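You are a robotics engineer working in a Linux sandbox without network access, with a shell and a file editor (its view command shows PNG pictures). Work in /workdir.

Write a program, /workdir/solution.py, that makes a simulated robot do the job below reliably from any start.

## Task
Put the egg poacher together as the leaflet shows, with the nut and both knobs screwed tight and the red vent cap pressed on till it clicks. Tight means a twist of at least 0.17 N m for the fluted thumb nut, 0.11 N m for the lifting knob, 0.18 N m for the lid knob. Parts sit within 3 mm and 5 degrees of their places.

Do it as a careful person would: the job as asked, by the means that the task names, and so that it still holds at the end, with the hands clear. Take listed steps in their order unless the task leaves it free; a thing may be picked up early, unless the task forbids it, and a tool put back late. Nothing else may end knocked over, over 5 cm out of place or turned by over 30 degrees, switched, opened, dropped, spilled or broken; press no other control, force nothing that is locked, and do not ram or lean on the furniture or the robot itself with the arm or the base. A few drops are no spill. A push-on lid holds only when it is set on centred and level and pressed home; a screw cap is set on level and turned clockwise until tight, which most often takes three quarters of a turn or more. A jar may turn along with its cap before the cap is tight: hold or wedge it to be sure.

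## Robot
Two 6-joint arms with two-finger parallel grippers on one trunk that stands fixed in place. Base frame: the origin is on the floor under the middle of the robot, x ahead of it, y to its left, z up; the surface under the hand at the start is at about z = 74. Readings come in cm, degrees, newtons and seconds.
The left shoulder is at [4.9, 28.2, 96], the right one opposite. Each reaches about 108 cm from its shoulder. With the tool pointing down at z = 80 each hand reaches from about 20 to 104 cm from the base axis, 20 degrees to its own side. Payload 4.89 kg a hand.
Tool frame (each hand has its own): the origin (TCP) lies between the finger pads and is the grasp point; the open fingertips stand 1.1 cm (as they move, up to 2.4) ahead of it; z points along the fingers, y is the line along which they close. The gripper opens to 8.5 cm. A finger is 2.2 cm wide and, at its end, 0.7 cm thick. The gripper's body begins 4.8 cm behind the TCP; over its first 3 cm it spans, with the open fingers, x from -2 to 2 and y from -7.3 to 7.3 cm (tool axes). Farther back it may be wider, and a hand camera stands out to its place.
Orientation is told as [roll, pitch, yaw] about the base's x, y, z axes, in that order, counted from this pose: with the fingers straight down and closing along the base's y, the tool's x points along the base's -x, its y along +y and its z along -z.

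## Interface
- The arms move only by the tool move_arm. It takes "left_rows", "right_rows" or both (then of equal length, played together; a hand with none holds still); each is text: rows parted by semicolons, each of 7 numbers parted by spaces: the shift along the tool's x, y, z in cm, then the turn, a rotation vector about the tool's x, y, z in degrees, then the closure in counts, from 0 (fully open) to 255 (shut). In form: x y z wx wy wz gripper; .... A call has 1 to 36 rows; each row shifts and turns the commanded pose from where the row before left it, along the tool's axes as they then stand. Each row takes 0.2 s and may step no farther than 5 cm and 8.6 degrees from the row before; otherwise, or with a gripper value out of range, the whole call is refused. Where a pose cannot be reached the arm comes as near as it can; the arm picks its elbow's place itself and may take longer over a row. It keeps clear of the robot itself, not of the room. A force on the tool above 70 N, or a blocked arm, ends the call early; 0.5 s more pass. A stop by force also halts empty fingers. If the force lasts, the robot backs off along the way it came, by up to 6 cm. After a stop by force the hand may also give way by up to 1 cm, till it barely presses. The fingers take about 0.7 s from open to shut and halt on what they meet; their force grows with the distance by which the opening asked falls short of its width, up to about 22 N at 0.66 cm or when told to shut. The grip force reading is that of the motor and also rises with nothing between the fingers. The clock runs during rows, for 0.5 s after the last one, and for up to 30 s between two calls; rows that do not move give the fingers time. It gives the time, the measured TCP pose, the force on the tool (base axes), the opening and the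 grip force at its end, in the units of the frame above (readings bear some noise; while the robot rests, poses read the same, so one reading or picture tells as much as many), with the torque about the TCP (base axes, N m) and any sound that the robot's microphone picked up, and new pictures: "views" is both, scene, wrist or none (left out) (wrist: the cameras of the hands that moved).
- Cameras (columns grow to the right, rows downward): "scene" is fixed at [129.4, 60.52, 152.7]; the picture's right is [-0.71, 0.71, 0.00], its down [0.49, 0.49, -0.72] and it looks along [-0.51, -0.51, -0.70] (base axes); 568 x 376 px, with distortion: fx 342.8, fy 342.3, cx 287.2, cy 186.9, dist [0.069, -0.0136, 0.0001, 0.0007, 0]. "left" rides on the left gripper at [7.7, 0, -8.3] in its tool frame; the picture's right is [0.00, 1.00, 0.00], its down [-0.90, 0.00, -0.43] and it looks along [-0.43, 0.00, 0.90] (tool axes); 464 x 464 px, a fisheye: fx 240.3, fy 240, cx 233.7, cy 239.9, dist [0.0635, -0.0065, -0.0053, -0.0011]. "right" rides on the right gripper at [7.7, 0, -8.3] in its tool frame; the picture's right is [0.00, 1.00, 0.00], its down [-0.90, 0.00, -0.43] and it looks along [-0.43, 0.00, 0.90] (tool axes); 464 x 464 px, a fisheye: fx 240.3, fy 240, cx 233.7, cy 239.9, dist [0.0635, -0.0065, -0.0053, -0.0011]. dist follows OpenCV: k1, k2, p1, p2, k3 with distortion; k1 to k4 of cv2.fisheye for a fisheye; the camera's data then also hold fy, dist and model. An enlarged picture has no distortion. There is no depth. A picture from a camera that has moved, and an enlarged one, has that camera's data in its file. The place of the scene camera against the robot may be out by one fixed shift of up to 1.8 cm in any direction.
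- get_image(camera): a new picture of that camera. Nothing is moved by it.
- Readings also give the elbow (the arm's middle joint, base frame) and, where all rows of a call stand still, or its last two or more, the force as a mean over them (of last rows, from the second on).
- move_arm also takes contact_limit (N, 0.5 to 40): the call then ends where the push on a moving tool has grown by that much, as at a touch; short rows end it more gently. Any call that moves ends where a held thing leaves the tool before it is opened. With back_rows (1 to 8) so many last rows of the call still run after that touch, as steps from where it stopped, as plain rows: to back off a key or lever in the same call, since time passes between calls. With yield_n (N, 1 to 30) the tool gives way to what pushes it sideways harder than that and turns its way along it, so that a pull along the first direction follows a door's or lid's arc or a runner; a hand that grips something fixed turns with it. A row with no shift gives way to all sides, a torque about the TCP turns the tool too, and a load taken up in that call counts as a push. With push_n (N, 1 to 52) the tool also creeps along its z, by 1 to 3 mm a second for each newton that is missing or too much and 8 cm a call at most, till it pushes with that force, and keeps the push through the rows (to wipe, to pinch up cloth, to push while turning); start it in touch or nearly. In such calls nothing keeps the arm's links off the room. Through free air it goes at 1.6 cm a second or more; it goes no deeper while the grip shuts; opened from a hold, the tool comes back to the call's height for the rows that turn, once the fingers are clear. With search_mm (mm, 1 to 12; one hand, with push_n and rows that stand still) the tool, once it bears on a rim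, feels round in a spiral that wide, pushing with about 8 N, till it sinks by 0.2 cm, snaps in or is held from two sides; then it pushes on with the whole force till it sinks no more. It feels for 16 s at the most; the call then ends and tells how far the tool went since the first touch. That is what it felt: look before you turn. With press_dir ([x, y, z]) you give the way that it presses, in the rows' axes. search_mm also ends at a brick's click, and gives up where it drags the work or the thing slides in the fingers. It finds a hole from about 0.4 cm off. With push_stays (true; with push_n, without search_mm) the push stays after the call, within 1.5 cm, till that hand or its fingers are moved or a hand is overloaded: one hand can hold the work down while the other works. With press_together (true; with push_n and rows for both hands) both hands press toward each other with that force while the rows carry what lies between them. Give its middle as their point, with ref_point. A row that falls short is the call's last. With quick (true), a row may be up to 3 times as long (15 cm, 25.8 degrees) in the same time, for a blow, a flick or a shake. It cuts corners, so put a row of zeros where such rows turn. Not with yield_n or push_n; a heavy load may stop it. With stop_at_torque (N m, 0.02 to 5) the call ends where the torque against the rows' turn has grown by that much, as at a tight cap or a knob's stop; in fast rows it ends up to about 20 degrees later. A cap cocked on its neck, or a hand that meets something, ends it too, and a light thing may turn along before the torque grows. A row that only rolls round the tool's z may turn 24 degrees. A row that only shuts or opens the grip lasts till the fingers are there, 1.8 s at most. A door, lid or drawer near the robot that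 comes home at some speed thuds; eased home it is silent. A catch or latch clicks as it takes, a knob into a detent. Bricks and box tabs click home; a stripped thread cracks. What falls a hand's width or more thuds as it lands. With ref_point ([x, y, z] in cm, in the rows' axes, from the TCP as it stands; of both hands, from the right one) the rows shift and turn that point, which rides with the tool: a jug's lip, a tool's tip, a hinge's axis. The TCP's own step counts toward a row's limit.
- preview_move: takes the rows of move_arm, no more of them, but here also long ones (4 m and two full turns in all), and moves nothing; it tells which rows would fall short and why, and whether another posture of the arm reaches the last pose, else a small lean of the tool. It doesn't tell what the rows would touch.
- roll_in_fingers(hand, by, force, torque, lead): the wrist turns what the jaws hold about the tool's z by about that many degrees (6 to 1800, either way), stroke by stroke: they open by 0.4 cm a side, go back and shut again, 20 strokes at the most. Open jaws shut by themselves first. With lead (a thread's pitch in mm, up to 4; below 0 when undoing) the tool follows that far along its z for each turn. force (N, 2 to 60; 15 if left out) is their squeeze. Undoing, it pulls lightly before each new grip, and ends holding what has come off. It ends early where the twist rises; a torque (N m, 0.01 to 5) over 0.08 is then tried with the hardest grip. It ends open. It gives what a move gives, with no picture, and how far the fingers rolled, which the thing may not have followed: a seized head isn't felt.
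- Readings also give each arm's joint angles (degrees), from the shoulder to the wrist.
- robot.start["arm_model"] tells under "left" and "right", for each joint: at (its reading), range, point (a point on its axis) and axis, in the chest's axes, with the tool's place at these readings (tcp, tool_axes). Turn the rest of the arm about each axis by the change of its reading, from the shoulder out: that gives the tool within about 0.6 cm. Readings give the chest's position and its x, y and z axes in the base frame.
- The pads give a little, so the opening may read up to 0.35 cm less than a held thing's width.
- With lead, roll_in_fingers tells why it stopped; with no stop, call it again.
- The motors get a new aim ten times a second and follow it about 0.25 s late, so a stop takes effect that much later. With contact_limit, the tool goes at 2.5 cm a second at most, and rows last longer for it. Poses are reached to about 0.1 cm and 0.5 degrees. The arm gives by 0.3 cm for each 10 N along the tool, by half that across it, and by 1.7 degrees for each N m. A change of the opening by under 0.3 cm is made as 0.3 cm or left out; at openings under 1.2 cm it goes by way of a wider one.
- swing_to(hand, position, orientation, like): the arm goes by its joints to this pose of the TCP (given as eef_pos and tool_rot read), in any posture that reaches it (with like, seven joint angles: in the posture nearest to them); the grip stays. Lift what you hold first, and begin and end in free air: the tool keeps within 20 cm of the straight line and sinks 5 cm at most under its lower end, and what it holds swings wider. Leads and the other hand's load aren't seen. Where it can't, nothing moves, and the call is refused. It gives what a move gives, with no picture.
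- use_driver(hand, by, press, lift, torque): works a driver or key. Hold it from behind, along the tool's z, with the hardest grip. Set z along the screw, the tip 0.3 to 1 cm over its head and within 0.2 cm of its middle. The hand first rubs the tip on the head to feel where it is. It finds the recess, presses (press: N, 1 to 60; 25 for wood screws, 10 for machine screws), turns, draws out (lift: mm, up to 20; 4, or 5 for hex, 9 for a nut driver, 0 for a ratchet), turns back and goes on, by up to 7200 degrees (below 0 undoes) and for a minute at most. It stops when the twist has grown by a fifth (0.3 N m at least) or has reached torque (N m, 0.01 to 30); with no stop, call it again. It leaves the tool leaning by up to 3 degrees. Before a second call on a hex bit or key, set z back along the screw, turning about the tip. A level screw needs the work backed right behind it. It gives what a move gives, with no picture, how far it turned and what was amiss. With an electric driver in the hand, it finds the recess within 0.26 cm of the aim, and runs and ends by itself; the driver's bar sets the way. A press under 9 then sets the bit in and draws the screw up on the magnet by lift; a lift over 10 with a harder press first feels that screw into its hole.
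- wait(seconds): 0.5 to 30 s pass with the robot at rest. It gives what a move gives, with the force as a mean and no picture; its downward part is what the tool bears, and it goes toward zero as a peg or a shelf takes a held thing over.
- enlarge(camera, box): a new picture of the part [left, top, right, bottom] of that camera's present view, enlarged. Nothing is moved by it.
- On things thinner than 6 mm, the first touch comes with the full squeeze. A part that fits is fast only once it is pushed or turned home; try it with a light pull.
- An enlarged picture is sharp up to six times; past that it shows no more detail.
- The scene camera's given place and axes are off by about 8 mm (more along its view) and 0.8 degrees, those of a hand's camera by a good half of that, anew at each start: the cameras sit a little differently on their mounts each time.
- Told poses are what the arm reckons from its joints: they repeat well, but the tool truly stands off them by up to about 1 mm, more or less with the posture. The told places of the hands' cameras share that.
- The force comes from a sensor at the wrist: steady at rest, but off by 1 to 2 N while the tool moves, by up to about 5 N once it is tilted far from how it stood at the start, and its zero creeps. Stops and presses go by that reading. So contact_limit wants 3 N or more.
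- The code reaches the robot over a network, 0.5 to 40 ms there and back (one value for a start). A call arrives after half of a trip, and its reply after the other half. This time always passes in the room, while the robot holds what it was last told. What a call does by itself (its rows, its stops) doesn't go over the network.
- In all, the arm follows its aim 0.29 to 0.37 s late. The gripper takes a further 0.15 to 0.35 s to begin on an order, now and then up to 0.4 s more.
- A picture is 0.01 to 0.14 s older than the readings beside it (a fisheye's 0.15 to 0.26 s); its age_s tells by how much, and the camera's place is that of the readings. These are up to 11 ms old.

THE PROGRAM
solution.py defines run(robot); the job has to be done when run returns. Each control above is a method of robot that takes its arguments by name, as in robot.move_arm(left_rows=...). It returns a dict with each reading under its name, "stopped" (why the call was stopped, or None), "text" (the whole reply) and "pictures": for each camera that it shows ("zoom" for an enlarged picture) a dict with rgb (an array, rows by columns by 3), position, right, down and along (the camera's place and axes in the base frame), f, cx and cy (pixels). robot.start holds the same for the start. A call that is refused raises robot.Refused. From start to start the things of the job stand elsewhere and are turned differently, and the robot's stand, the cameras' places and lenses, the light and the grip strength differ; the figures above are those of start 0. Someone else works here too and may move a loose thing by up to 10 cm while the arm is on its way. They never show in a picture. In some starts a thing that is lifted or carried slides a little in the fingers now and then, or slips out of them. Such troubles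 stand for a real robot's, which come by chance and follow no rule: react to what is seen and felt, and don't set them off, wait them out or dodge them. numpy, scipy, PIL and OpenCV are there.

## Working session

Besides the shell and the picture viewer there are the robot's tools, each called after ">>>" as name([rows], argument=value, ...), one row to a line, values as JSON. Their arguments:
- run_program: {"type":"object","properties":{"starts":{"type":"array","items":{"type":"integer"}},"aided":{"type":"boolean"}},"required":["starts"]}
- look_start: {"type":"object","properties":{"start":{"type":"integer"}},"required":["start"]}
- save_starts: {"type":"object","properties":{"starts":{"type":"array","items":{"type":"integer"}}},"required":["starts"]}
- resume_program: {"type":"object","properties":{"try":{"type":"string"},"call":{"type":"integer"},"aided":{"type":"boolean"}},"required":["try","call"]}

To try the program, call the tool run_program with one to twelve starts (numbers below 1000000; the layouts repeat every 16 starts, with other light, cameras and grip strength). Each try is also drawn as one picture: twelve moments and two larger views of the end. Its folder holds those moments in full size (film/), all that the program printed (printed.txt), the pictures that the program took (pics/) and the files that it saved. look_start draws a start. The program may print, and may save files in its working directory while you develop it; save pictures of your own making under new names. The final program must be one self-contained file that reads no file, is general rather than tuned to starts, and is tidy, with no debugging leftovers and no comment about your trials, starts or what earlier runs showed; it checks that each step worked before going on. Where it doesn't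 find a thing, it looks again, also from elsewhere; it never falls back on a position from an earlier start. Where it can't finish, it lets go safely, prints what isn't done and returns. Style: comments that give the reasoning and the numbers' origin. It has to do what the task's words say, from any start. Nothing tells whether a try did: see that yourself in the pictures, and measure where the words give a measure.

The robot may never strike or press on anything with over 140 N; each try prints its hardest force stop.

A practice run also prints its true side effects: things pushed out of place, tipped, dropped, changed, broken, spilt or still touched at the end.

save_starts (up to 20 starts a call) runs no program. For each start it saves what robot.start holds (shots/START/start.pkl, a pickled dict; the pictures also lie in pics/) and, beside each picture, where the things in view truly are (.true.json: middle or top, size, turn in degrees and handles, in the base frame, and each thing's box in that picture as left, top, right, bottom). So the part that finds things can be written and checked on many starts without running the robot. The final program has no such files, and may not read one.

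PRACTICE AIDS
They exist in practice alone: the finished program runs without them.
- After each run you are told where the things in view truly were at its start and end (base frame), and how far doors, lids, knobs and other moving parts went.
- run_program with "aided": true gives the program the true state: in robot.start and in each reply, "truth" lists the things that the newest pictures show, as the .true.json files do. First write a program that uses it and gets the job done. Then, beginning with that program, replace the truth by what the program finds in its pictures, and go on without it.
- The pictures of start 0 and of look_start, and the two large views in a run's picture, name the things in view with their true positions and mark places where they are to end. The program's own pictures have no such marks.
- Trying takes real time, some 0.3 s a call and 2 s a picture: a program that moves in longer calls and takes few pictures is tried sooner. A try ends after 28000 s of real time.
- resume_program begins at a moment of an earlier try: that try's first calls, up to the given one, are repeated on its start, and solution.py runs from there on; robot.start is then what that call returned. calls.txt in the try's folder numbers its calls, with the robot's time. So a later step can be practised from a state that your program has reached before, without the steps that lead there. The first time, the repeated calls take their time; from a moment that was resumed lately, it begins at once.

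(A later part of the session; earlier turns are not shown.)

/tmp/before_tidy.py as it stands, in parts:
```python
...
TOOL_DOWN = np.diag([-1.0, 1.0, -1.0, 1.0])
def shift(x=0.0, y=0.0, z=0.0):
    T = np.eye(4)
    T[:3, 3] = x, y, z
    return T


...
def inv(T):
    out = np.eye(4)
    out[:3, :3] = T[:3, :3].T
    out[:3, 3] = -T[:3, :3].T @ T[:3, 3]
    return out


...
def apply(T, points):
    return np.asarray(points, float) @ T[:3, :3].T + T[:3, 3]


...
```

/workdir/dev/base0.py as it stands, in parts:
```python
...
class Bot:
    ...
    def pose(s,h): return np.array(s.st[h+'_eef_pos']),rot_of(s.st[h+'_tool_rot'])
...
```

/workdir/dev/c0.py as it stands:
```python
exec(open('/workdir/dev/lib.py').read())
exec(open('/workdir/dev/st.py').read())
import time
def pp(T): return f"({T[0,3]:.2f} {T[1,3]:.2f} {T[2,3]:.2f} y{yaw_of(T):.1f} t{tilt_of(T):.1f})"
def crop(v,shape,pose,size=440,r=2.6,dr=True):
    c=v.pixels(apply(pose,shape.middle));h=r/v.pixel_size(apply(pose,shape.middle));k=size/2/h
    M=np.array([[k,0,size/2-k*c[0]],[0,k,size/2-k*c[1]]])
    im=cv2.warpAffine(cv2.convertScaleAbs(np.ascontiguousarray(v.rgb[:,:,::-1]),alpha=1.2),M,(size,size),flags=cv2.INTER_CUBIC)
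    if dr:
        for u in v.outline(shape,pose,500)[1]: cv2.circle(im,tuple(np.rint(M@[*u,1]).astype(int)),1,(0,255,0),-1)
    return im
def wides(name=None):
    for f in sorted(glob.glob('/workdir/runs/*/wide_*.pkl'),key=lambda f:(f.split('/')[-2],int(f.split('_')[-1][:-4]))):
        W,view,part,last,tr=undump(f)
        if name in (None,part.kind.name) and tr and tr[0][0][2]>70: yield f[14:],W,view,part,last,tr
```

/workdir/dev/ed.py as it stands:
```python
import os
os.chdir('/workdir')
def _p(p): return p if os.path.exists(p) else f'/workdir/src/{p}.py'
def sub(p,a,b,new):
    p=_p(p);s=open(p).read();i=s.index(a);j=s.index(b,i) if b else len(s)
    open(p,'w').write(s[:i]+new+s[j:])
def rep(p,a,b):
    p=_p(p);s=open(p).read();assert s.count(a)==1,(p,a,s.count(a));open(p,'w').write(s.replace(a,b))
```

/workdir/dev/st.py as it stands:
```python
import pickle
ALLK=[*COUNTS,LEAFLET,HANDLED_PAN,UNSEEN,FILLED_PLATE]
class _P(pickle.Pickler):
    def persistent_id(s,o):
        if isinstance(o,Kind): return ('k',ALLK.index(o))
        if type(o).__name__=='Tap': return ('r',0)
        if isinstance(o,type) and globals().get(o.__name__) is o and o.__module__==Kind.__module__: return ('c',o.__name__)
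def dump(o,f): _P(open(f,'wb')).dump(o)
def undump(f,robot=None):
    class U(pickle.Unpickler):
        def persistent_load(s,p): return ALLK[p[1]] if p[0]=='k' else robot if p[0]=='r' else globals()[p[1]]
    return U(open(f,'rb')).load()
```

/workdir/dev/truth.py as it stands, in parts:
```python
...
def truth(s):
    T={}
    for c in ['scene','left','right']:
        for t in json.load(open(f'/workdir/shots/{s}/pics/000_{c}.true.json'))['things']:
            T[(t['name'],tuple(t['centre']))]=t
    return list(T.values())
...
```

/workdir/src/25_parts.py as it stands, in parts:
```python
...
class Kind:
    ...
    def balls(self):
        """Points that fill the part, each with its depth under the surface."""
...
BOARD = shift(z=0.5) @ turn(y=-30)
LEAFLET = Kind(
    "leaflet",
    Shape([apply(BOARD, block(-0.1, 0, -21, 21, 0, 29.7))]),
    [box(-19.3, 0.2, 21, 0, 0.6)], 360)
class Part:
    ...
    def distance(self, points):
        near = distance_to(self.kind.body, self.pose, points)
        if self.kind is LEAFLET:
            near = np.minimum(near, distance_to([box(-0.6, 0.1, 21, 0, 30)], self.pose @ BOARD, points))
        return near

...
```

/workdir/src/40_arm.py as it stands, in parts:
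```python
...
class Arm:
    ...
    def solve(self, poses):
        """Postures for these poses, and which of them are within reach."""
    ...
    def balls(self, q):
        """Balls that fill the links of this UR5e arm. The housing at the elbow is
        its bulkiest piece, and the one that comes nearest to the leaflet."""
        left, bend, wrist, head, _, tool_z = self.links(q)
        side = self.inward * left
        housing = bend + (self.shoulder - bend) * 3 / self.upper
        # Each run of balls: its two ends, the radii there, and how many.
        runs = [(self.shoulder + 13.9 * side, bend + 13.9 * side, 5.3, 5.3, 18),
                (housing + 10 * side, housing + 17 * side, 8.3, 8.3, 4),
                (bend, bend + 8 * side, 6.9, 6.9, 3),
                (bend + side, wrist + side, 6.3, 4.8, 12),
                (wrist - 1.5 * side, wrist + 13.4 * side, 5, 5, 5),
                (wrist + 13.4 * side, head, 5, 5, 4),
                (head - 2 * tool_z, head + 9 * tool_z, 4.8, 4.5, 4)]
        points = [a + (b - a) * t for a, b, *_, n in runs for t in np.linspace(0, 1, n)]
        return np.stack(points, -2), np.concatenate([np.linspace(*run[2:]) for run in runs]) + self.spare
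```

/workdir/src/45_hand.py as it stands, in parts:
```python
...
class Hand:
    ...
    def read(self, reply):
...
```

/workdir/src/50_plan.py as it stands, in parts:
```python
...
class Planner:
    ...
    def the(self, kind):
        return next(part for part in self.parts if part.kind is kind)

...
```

```bash
cd /workdir; ls runs/028_start60/*.pkl runs/038_start74/*.pkl runs/040_start73/*.pkl runs/038_start79/*.pkl | tr '\n' ' '; grep -h -o "leaflet([^)]*)" runs/028_start60/log.txt runs/038_start74/log.txt runs/038_start73/log.txt; ls runs/028_start60 | grep -v "^ov_\|state"; cat dev/truth.py | head -30
```

```text
runs/028_start60/state_203.pkl runs/028_start60/state_207.pkl runs/028_start60/state_224.pkl runs/028_start60/state_254.pkl runs/028_start60/state_271.pkl runs/028_start60/state_276.pkl runs/028_start60/state_378.pkl runs/028_start60/state_397.pkl runs/028_start60/state_414.pkl runs/028_start60/state_419.pkl runs/028_start60/state_424.pkl runs/028_start60/state_441.pkl runs/028_start60/state_446.pkl runs/028_start60/state_463.pkl runs/028_start60/state_468.pkl runs/028_start60/state_487.pkl runs/028_start60/state_504.pkl runs/028_start60/state_509.pkl runs/028_start60/state_555.pkl runs/028_start60/state_612.pkl runs/028_start60/state_614.pkl runs/028_start60/state_631.pkl runs/028_start60/state_634.pkl runs/028_start60/state_636.pkl runs/028_start60/state_697.pkl runs/028_start60/state_712.pkl runs/028_start60/state_73.pkl runs/028_start60/state_767.pkl runs/028_start60/state_92.pkl runs/028_start60/state_96.pkl runs/028_start60/state_99.pkl runs/038_start74/state_91.pkl runs/038_start79/state_103.pkl runs/038_start79/state_122.pkl runs/038_start79/state_163.pkl runs/038_start79/state_637.pkl runs/038_start79/state_686.pkl runs/038_start79/state_748.pkl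 runs/040_start73/state_102.pkl runs/040_start73/state_127.pkl runs/040_start73/state_152.pkl runs/040_start73/state_209.pkl runs/040_start73/state_246.pkl runs/040_start73/state_282.pkl runs/040_start73/state_424.pkl runs/040_start73/state_446.pkl runs/040_start73/state_461.pkl runs/040_start73/state_479.pkl runs/040_start73/state_532.pkl leaflet(53.60 -0.60 73.98 y-0.0 t0.0)
leaflet(53.60 4.00 73.96 y-0.0 t0.0)
leaflet(63.60 14.00 73.99 y-0.0 t0.0)
calls.txt
film
film.png
log.txt
pics
printed.txt
solution.py
import json,pickle,numpy as np
def truth(s):
    T={}
    for c in ['scene','left','right']:
        for t in json.load(open(f'/workdir/shots/{s}/pics/000_{c}.true.json'))['things']:
            T[(t['name'],tuple(t['centre']))]=t
    return list(T.values())
def start(s): return pickle.load(open(f'/workdir/shots/{s}/start.pkl','rb'))
SH={'poacher pan':'pan','pan handle':'handle','three-armed trivet':'trivet','cup plate':'plate','poaching cup':'cup','poacher lid':'lid','finger guard':'guard','fluted thumb nut':'nut','lifting knob':'lift','lid knob':'knob','vent cap':'cap','leaflet':'leaflet'}
```

```bash
cd /workdir; cat > dev/ln.py <<'EOF'
exec(open('/workdir/dev/c0.py').read())
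exec(open('/workdir/dev/truth.py').read())
import re
def toolp(p,r):
    T=shift(*p);T[:3,:3]=Rotation.from_euler('xyz',r,degrees=True).as_matrix()@TOOL_DOWN[:3,:3];return T
cases=[('028_start60/state_99.pkl',12,0,[68.65,16.62,80.76],[0.2,-32.2,-17.2],'29N'),
('028_start60/state_99.pkl',12,0,[68.06,16.94,81.61],[-0.1,-31.6,-16.2],'free'),
('038_start74/state_91.pkl',10,0,[56.74,-6.67,87.36],[0.4,-24,-47.2],'22N'),
('040_start73/state_102.pkl',9,0,[99.01,16.14,78.0],[-15.7,-6.8,35.8],'7N'),
('040_start73/state_102.pkl',9,0,[98.7,15.99,77.96],[-15.4,-12.4,35.9],'free')]
for f,lay,h,p,r,note in cases:
    W=undump('/workdir/runs/'+f);hand=W.hands[h];L=W.the(LEAFLET);hand.arm.spare=0
    tl=[t for t in truth(lay) if t['name']=='leaflet'][0]
    q,ok=hand.arm.solve(toolp(p,r)[None]);pts,rad=hand.arm.balls(q)
    d=L.distance(pts[0])-rad;k=d.argsort()[:3]
    loc=apply(inv(L.pose@BOARD),pts[0][k])
    print(note,pp(L.pose),tl['centre'],tl['yaw'],tl['size'],k,d[k].round(2),loc.round(1).tolist(),np.degrees(q).round())
EOF
python3 dev/ln.py
```

```text
29N (53.60 -0.60 73.98 y-0.0 t0.0) [44.1, -1.0, 87.3] 90.0 [42.0, 19.3, 26.5] [41 42 40] [0.87 0.87 2.98] [[5.8, 22.3, 21.4], [5.8, 22.3, 21.4], [6.3, 26.0, 21.1]] [[ -9.  37. 114. -32.  -4.  -7.]]
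free (53.60 -0.60 73.98 y-0.0 t0.0) [44.1, -1.0, 87.3] 90.0 [42.0, 19.3, 26.5] [41 42 40] [1.03 1.03 3.18] [[6.0, 22.5, 22.6], [6.0, 22.5, 22.6], [6.5, 26.1, 22.3]] [[ -9.  35. 115. -31.  -4.  -6.]]
22N (53.60 4.00 73.96 y-0.0 t0.0) [44.1, 4.0, 87.3] 90.0 [42.0, 19.3, 26.5] [41 42 40] [1.04 1.04 2.26] [[5.5, 1.1, 32.7], [5.5, 1.1, 32.7], [7.2, 4.3, 31.7]] [[-31.  30. 103. -23.  -6. -15.]]
7N (63.60 14.00 73.99 y-0.0 t0.0) [54.1, 14.0, 87.3] 90.0 [42.0, 19.3, 26.5] [18 19 26] [0.03 0.17 0.31] [[-1.9, 14.3, 38.2], [-2.1, 12.0, 38.3], [4.4, 22.6, 34.6]] [[ -6.  74.  29. -15.  -7.  42.]]
free (63.60 14.00 73.99 y-0.0 t0.0) [54.1, 14.0, 87.3] 90.0 [42.0, 19.3, 26.5] [26 27 18] [1.66 1.76 1.94] [[4.5, 21.8, 36.4], [6.9, 21.4, 33.8], [-1.7, 13.6, 40.2]] [[ -7.  72.  36. -19.  -3.  42.]]
```

```bash
cd /workdir; cat dev/tp.py; echo ------; cat dev/lay.py; echo -----; head -c 1500 dev/g8.py
```

```text
from lib import *
from truth import *
import time
KIND={'poacher pan':PAN,'pan handle':HANDLE,'three-armed trivet':TRIVET,'cup plate':PLATE,'poaching cup':CUP,'poacher lid':LID,'finger guard':GUARD,'fluted thumb nut':NUT,'lifting knob':LIFTING_KNOB,'lid knob':LID_KNOB,'vent cap':CAP,'leaflet':LEAFLET}
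def true_pose(t):
    k=KIND[t['name']];T=level(t['centre'][0],t['centre'][1],t['foot_top_z'][0],t['yaw'])
    if k is PAN: return T@shift(-2.8)
    if k is HANDLE: return T@shift(-7.8)
    if k is TRIVET: return T@shift(0,-1.98)
    if k is LID: return T@turn(z=-90)
    if k is LEAFLET: return T@turn(z=-90)@shift(9.55)
    if k is LIFTING_KNOB: return T@turn(z=30)
    return T
class FakeHand:
    part=None
    def __init__(s,n,d):
        s.name=n;s.arm=Arm(d['arm_model'][n],shift(0,0,96));s.pose=tool_pose((48,58*(1 if n=='left' else -1),112),0);s.posture=s.arm.solve(s.pose)[0]
def layout(s):
    d=start(s);W=Fitter([FakeHand(n,d) for n in('left','right')],74.)
    W.parts=[Part(KIND[t['name']],true_pose(t)) for t in truth(s)]
    W.bare=cv2.convexHull(np.vstack([apply(p.pose,p.kind.shape.corners)[:,:2] for p in W.parts if p.kind is not LEAFLET]).astype(np.float32)).reshape(-1,2)
    return W
def pp(T): return f"({T[0,3]:.2f} {T[1,3]:.2f} {T[2,3]:.2f} y{yaw_of(T):.1f} t{tilt_of(T):.1f})"
def plot(W,f):
    im=np.full((620,480,3),255,np.uint8);px=lambda p:np.c_[(p[:,0]-5)*4,(80-p[:,1])*4].astype(np.int32)
    cv2.polylines(im,[px(W.bare.reshape(-1,2))],True,(200,200,200))
    for p in W.parts:
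        for so in p.kind.shape.solids: cv2.polylines(im,[cv2.convexHull(px(apply(p.pose,so.corners)))],True,{CUP:(0,160,220),CAP:(0,0,255),LIFTING_KNOB:(255,0,0)}.get(p.kind,(0,0,0)))
    for h in W.hands: cv2.circle(im,tuple(map(int,px(h.arm.shoulder[None])[0])),92*4,(0,200,0))
    cv2.putText(im,str(f),(5,20),0,.7,(0,0,0));return im
def sim(s,W=None):
    W=W or layout(s);out=[];t0=time.time()
    def do(part,m,rise=None):
        h=m.hand;a=part.pose@m.grip.hold@shift(z=-BACK_OFF)
        b=m.goal@m.grip.hold;b=raised(b,rise) if rise else b@shift(z=-BACK_OFF)
        w1=W.way(h,h.pose,a,m.grip.opening)
        load=part.kind.balls.copy();load[:,:3]=apply(inv(m.grip.hold),load[:,:3])
        w2=W.way(h,a,b,m.grip.width,[part],load)
        part.pose=m.goal
        return f"{h.name[0].upper()}{round(m.grip.cost,1) or ''}"+('!w1' if w1 is None else '')+('!w2' if w2 is None else '')
    for part in W.parts:
        while part.loose and part.kind not in (HANDLE,TRIVET) and (e:=W.ease_alone(part,part.pose))>HARD_GRIP and part.swept<3:
            part.swept+=1;goal=W.sweeps(part);txt=f'SWEEP {part.kind.name}{part.pose[:2,3].round()} e{e:.1f}:'
            if goal is None: out.append(txt+'NONE');break
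            for _ in range(4):
                try: p,m,final=W.next_move([W.the(HANDLE)],goal)
                except Trouble: txt+='FAIL';break
                txt+=do(p,m)+f'({m.cost:.1f})'+'>'*(not final)
                if final:
                    st=goal.entries[W.goal_costs(m.hand,p,m.grip,goal).argmin()] @ inv(m.goal);part.pose=shift(*st[:3,3]*0.85)@part.pose;p.pose=st@p.pose
                    p.pose=W.stand(p,[Move(0,m.hand,m.grip,None)]).goal
                    txt+=f'->{part.pose[:2,3].round()} e{W.ease_alone(part,part.pose):.1f}';break
            out.append(txt)
    for step in STEPS:
        txt=step.kind.name[:6]+':'
        if step.kind in (HANDLE,LID):
            for part in list(W.shut_in(step.kind)):
                if m:=W.aside(part): txt+='['+part.kind.name[:6]+']'+do(part,m)
                else: txt+='['+part.kind.name[:6]+' stays]'
        for _ in range(8):
            try: part,m,final=W.next_move([p for p in W.parts if p.kind is step.kind and p.loose],W.goal_of(step))
            except Trouble as e:
                part=[p for p in W.parts if p.kind is step.kind and p.loose][0];txt+='FAIL'+str(part.pose[:2,3].round());part.pose=W.goal_of(step).poses[0];final=True
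            else: txt+=('' if part.kind is step.kind else '['+part.kind.name[:6]+']')+do(part,m,step.rise*final)+(f'({m.cost:.1f})' if m.cost>(3 if final else 6) else '')+'>'*(not final)
            if final: break
        else: txt+='LOOP'
        part.base=W.the(step.on);part.base.riders.append(part)
        if step.kind is not CUP: part.pose=part.base.pose@step.seats[0]
        if len(txt)>len(step.kind.name[:6])+4: out.append(txt)
    print(s,' '.join(out),f'{time.time()-t0:.0f}s',flush=True)
if __name__=='__main__':
    for s in map(int,sys.argv[1:]): sim(s)
------
from tp import *
ims=[]
for s in range(16):
    im=np.full((300,440,3),255,np.uint8)
    def px(p): return (int(220-p[1]*2.7),int(300-(p[0]-15)*2.7))
    for t in truth(s):
        k=KIND[t['name']];T=true_pose(t)
        for so in k.shape.solids:
            h=cv2.convexHull(np.array([px(p) for p in apply(T,so.corners)]))
            col={CUP:(0,180,255),CAP:(0,0,255),LIFTING_KNOB:(255,0,0),LEAFLET:(0,160,0),HANDLE:(0,0,0),LID_KNOB:(0,0,0),GUARD:(60,60,60),NUT:(200,0,200)}.get(k,(150,150,150))
            cv2.polylines(im,[h],True,col,1,cv2.LINE_AA)
    for y in(42,-42): cv2.circle(im,px((6,y)),int(92*2.7),(220,220,220),1)
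    cv2.putText(im,str(s),(5,20),0,0.7,(0,0,0),2);cv2.rectangle(im,(0,0),(439,299),(0,0,0),1)
    ims.append(im)
mont(ims,4,'/workdir/pics/lay16.png')
-----
from g2 import *
v=View(load('/workdir/runs/003_start0/pics/007_zoom.png'),ml)
def hit(u,z):
    d=v.pose[:3,:3]@np.array([(u[0]-1000)/1350,(u[1]-750)/1350,1]);return v.pose[:3,3]+d*(z-v.pose[2,3])/d[2]
print(hit((337,249),74),hit((1681,292),74),hit((102,1295),100.5),hit((1600,1320),100.5))
ims=[cv2.imread('/workdir/runs/002_start0/pics/001_zoom.png')]
from truth import *
ims.append(cv2.resize(start(4)['pictures']['scene']['rgb'][:188,:284,::-1],None,fx=2,fy=2,interpolation=cv2.INTER_CUBIC))
ims.append(cv2.resize(start(6)['pictures']['scene']['rgb'][:188,284:,::-1],None,fx=2,fy=2,interpolation=cv2.INTER_CUBIC))
mont(ims[1:],2,'/workdir/pics/m.png')
```

```bash
cd /workdir/dev; (python3 tp.py 0 1 2 3 4 5 6 7 > /tmp/a0.txt 2>&1 &  python3 tp.py 8 9 10 11 12 13 14 15 > /tmp/a1.txt 2>&1; wait); cat /tmp/a0.txt /tmp/a1.txt
cat > /tmp/e.py <<'EOF'
exec(open('/workdir/dev/ed.py').read())
rep('40_arm','''(housing + 10 * side, housing + 17 * side, 8.3, 8.3, 4),''','''(housing + 10 * side, housing + 17 * side, 8.55, 8.55, 4),''')
rep('40_arm','''                (wrist + 13.4 * side, head, 5, 5, 4),''','''                (cap, head, 5, 5, 5),''')
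rep('40_arm','''        housing = bend + (self.shoulder - bend) * 3 / self.upper
''','''        housing = bend + (self.shoulder - bend) * 3 / self.upper
        cap = wrist + 13.4 * side - (head - wrist - self.offset * left) * 1.7 / self.wrist      # of the next joint
''')
EOF
python3 /tmp/e.py; cd /workdir; python3 dev/ln.py; cd dev; (python3 tp.py 0 1 2 3 4 5 6 7 > /tmp/b0.txt 2>&1 &  python3 tp.py 8 9 10 11 12 13 14 15 > /tmp/b1.txt 2>&1; wait); cat /tmp/b0.txt /tmp/b1.txt
```

```text
0 SWEEP lifting knob[100.  10.] e3.5:L1.6(3.3)->[95.  5.] e1.4 liftin:L1.1>R cup:L0.7 cup:L0.9>L lid:R0.5 vent c:L0.2 22s
1 handle:[cup]LL 14s
2 handle:L0.2 trivet:L0.5 cup:L0.7 cup:L>R0.5 cup:L2.0(6.6)>R lid:[vent c]R1.2R vent c:R0.2 15s
3 handle:L1.2 cup:L0.7 cup:R0.7 cup:L0.7>L vent c:L0.5 19s
4 handle:[cup]LL cup:L0.7 vent c:R0.5 21s
5 handle:[cup]LL0.5 nut:L0.5>L cup:L0.7 cup:L0.9>L vent c:L0.2 28s
6 SWEEP vent cap[99. -6.] einf:L1.9(2.9)->[ 93. -10.] e0.5 cup:L0.5 cup:L0.7 vent c:R0.5 30s
7 SWEEP cup[109.  30.] e5.2:L1.7(4.1)->[106.  24.] e1.9 SWEEP lifting knob[107.  48.] einf:L1.3(2.7)->[103.  40.] e1.1 liftin:L1.1>L cup:L0.7 cup:L1.0>L0.7 cup:L1.8(6.3)>L0.5 lid:R0.7 vent c:L0.9>L0.2 32s
8 cup:L0.7 20s
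9 SWEEP vent cap[101.   7.] e5.8:L2.3(11.0)>R1.9(5.3)->[97. 10.] e3.1 SWEEP vent cap[97. 10.] e3.1:L2.1(7.4)->[99.  3.] e2.3 handle:[cup]LL plate:L0.2 liftin:L0.5>L cup:L0.7 cup:L0.9 lid:R0.5 vent c:R1.8>L0.2 33s
10 SWEEP finger guard[96.  0.] einf:L1.1(2.2)->[91. -2.] e0.7 cup:L1.6>L finger:R0.9 vent c:L1.3>L 27s
11 handle:R0.7 cup:L0.7 cup:R0.7 19s
12 handle:L0.2 nut:L1.3>R cup:L0.7 vent c:R0.7>R 18s
13 handle:[cup]LL cup:L0.7 34s
14  27s
15 handle:R3.1(7.3)>L nut:L0.2>L cup:L0.5>L0.5 cup:L1.8(6.3)>L0.7 vent c:L0.5 13s
29N (53.60 -0.60 73.98 y-0.0 t0.0) [44.1, -1.0, 87.3] 90.0 [42.0, 19.3, 26.5] [42 41 43] [-0.68  0.87  2.03] [[4.1, 22.5, 21.4], [5.8, 22.3, 21.4], [7.0, 22.1, 21.5]] [[ -9.  37. 114. -32.  -4.  -7.]]
free (53.60 -0.60 73.98 y-0.0 t0.0) [44.1, -1.0, 87.3] 90.0 [42.0, 19.3, 26.5] [42 41 43] [-0.5   1.03  2.19] [[4.3, 22.7, 22.5], [6.0, 22.5, 22.6], [7.2, 22.3, 22.6]] [[ -9.  35. 115. -31.  -4.  -6.]]
22N (53.60 4.00 73.96 y-0.0 t0.0) [44.1, 4.0, 87.3] 90.0 [42.0, 19.3, 26.5] [42 41 43] [-0.2   1.04  2.  ] [[4.0, 1.9, 32.8], [5.5, 1.1, 32.7], [6.6, 0.5, 32.6]] [[-31.  30. 103. -23.  -6. -15.]]
7N (63.60 14.00 73.99 y-0.0 t0.0) [54.1, 14.0, 87.3] 90.0 [42.0, 19.3, 26.5] [18 19 20] [-0.22 -0.08  0.08] [[-1.9, 14.3, 38.2], [-2.1, 12.0, 38.3], [-2.3, 9.6, 38.5]] [[ -6.  74.  29. -15.  -7.  42.]]
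free (63.60 14.00 73.99 y-0.0 t0.0) [54.1, 14.0, 87.3] 90.0 [42.0, 19.3, 26.5] [26 18 27] [1.66 1.69 1.76] [[4.5, 21.8, 36.4], [-1.7, 13.6, 40.2], [6.9, 21.4, 33.8]] [[ -7.  72.  36. -19.  -3.  42.]]
0 SWEEP lifting knob[100.  10.] e4.2:L1.6(3.5)->[95.  5.] e1.4 liftin:L1.3>R cup:L0.7 cup:L0.9>L lid:R0.5 vent c:L0.2 22s
1 handle:[cup]LL 15s
2 handle:L0.2 trivet:L0.5 cup:L0.7 cup:L>R0.5 cup:L2.0(6.8)>R lid:[vent c]R1.2R vent c:R0.2 15s
3 handle:L1.2 cup:L0.7 cup:R0.7 cup:L0.7>L vent c:L0.5 20s
4 handle:[cup]LL cup:L0.7 vent c:R0.5 20s
5 handle:[cup]LL0.5 nut:L0.5>L cup:L0.7 cup:L0.9>L vent c:L0.2 26s
6 SWEEP vent cap[99. -6.] einf:L2.1(2.9)->[ 93. -10.] e0.5 cup:L0.5 cup:L0.7 vent c:R0.5 25s
7 SWEEP cup[109.  30.] einf:L1.7(4.3)->[106.  24.] e1.9 SWEEP lifting knob[107.  48.] einf:L1.3(2.7)->[103.  40.] e1.1 liftin:L1.1>L cup:L0.7 cup:L1.0>L0.7 cup:L1.8(6.4)>L0.5 lid:R0.7 vent c:L0.9>L0.2 28s
8 cup:L0.7 20s
9 SWEEP vent cap[101.   7.] e5.8:L2.3(11.0)>R1.9(5.3)->[97. 10.] e3.1 SWEEP vent cap[97. 10.] e3.1:L2.1(7.4)->[99.  3.] e2.3 handle:[cup]LL plate:L0.2 liftin:L0.5>L cup:L0.7 cup:L0.9 lid:R0.5 vent c:R1.8>L0.2 33s
10 SWEEP finger guard[96.  0.] einf:L1.3(2.4)->[91. -2.] e0.7 cup:L1.6>L finger:R0.9 vent c:L1.3>L 26s
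11 handle:R0.7 cup:L0.7 cup:R0.7 15s
12 handle:L0.2 nut:R1.3>R cup:L0.7 vent c:R0.9>R 16s
13 handle:[cup]LL cup:L0.7 31s
14  22s
15 handle:R3.1(7.4)>L nut:L0.2>L cup:L0.5>L0.5 cup:L1.8(6.3)>L0.7 vent c:L0.5 14s
```

```bash
cd /workdir; ls; wc -l src/*; cat build.py
```

```text
build.py
dev
pics
runs
shots
solution.py
src
src_bak_ctx10
src_bak_ctx11
src_bak_ctx12
src_bak_ctx7
src_bak_ctx9
start0
    21 src/00_head.py
    79 src/10_geom.py
   153 src/20_shape.py
   282 src/25_parts.py
   255 src/30_view.py
   185 src/35_find.py
   110 src/40_arm.py
   163 src/45_hand.py
   394 src/50_plan.py
   336 src/60_work.py
   168 src/70_fit.py
   464 src/80_job.py
  2610 total
import sys,glob
s=''.join(open(f).read() for f in sorted(glob.glob('/workdir/src/[0-9]*.py'))).rstrip()+'\n'
for f in sys.argv[1:]: s+=open('/workdir/dev/'+f+'.py').read()
open('/workdir/solution.py','w').write(s)
compile(s,'solution.py','exec')
```

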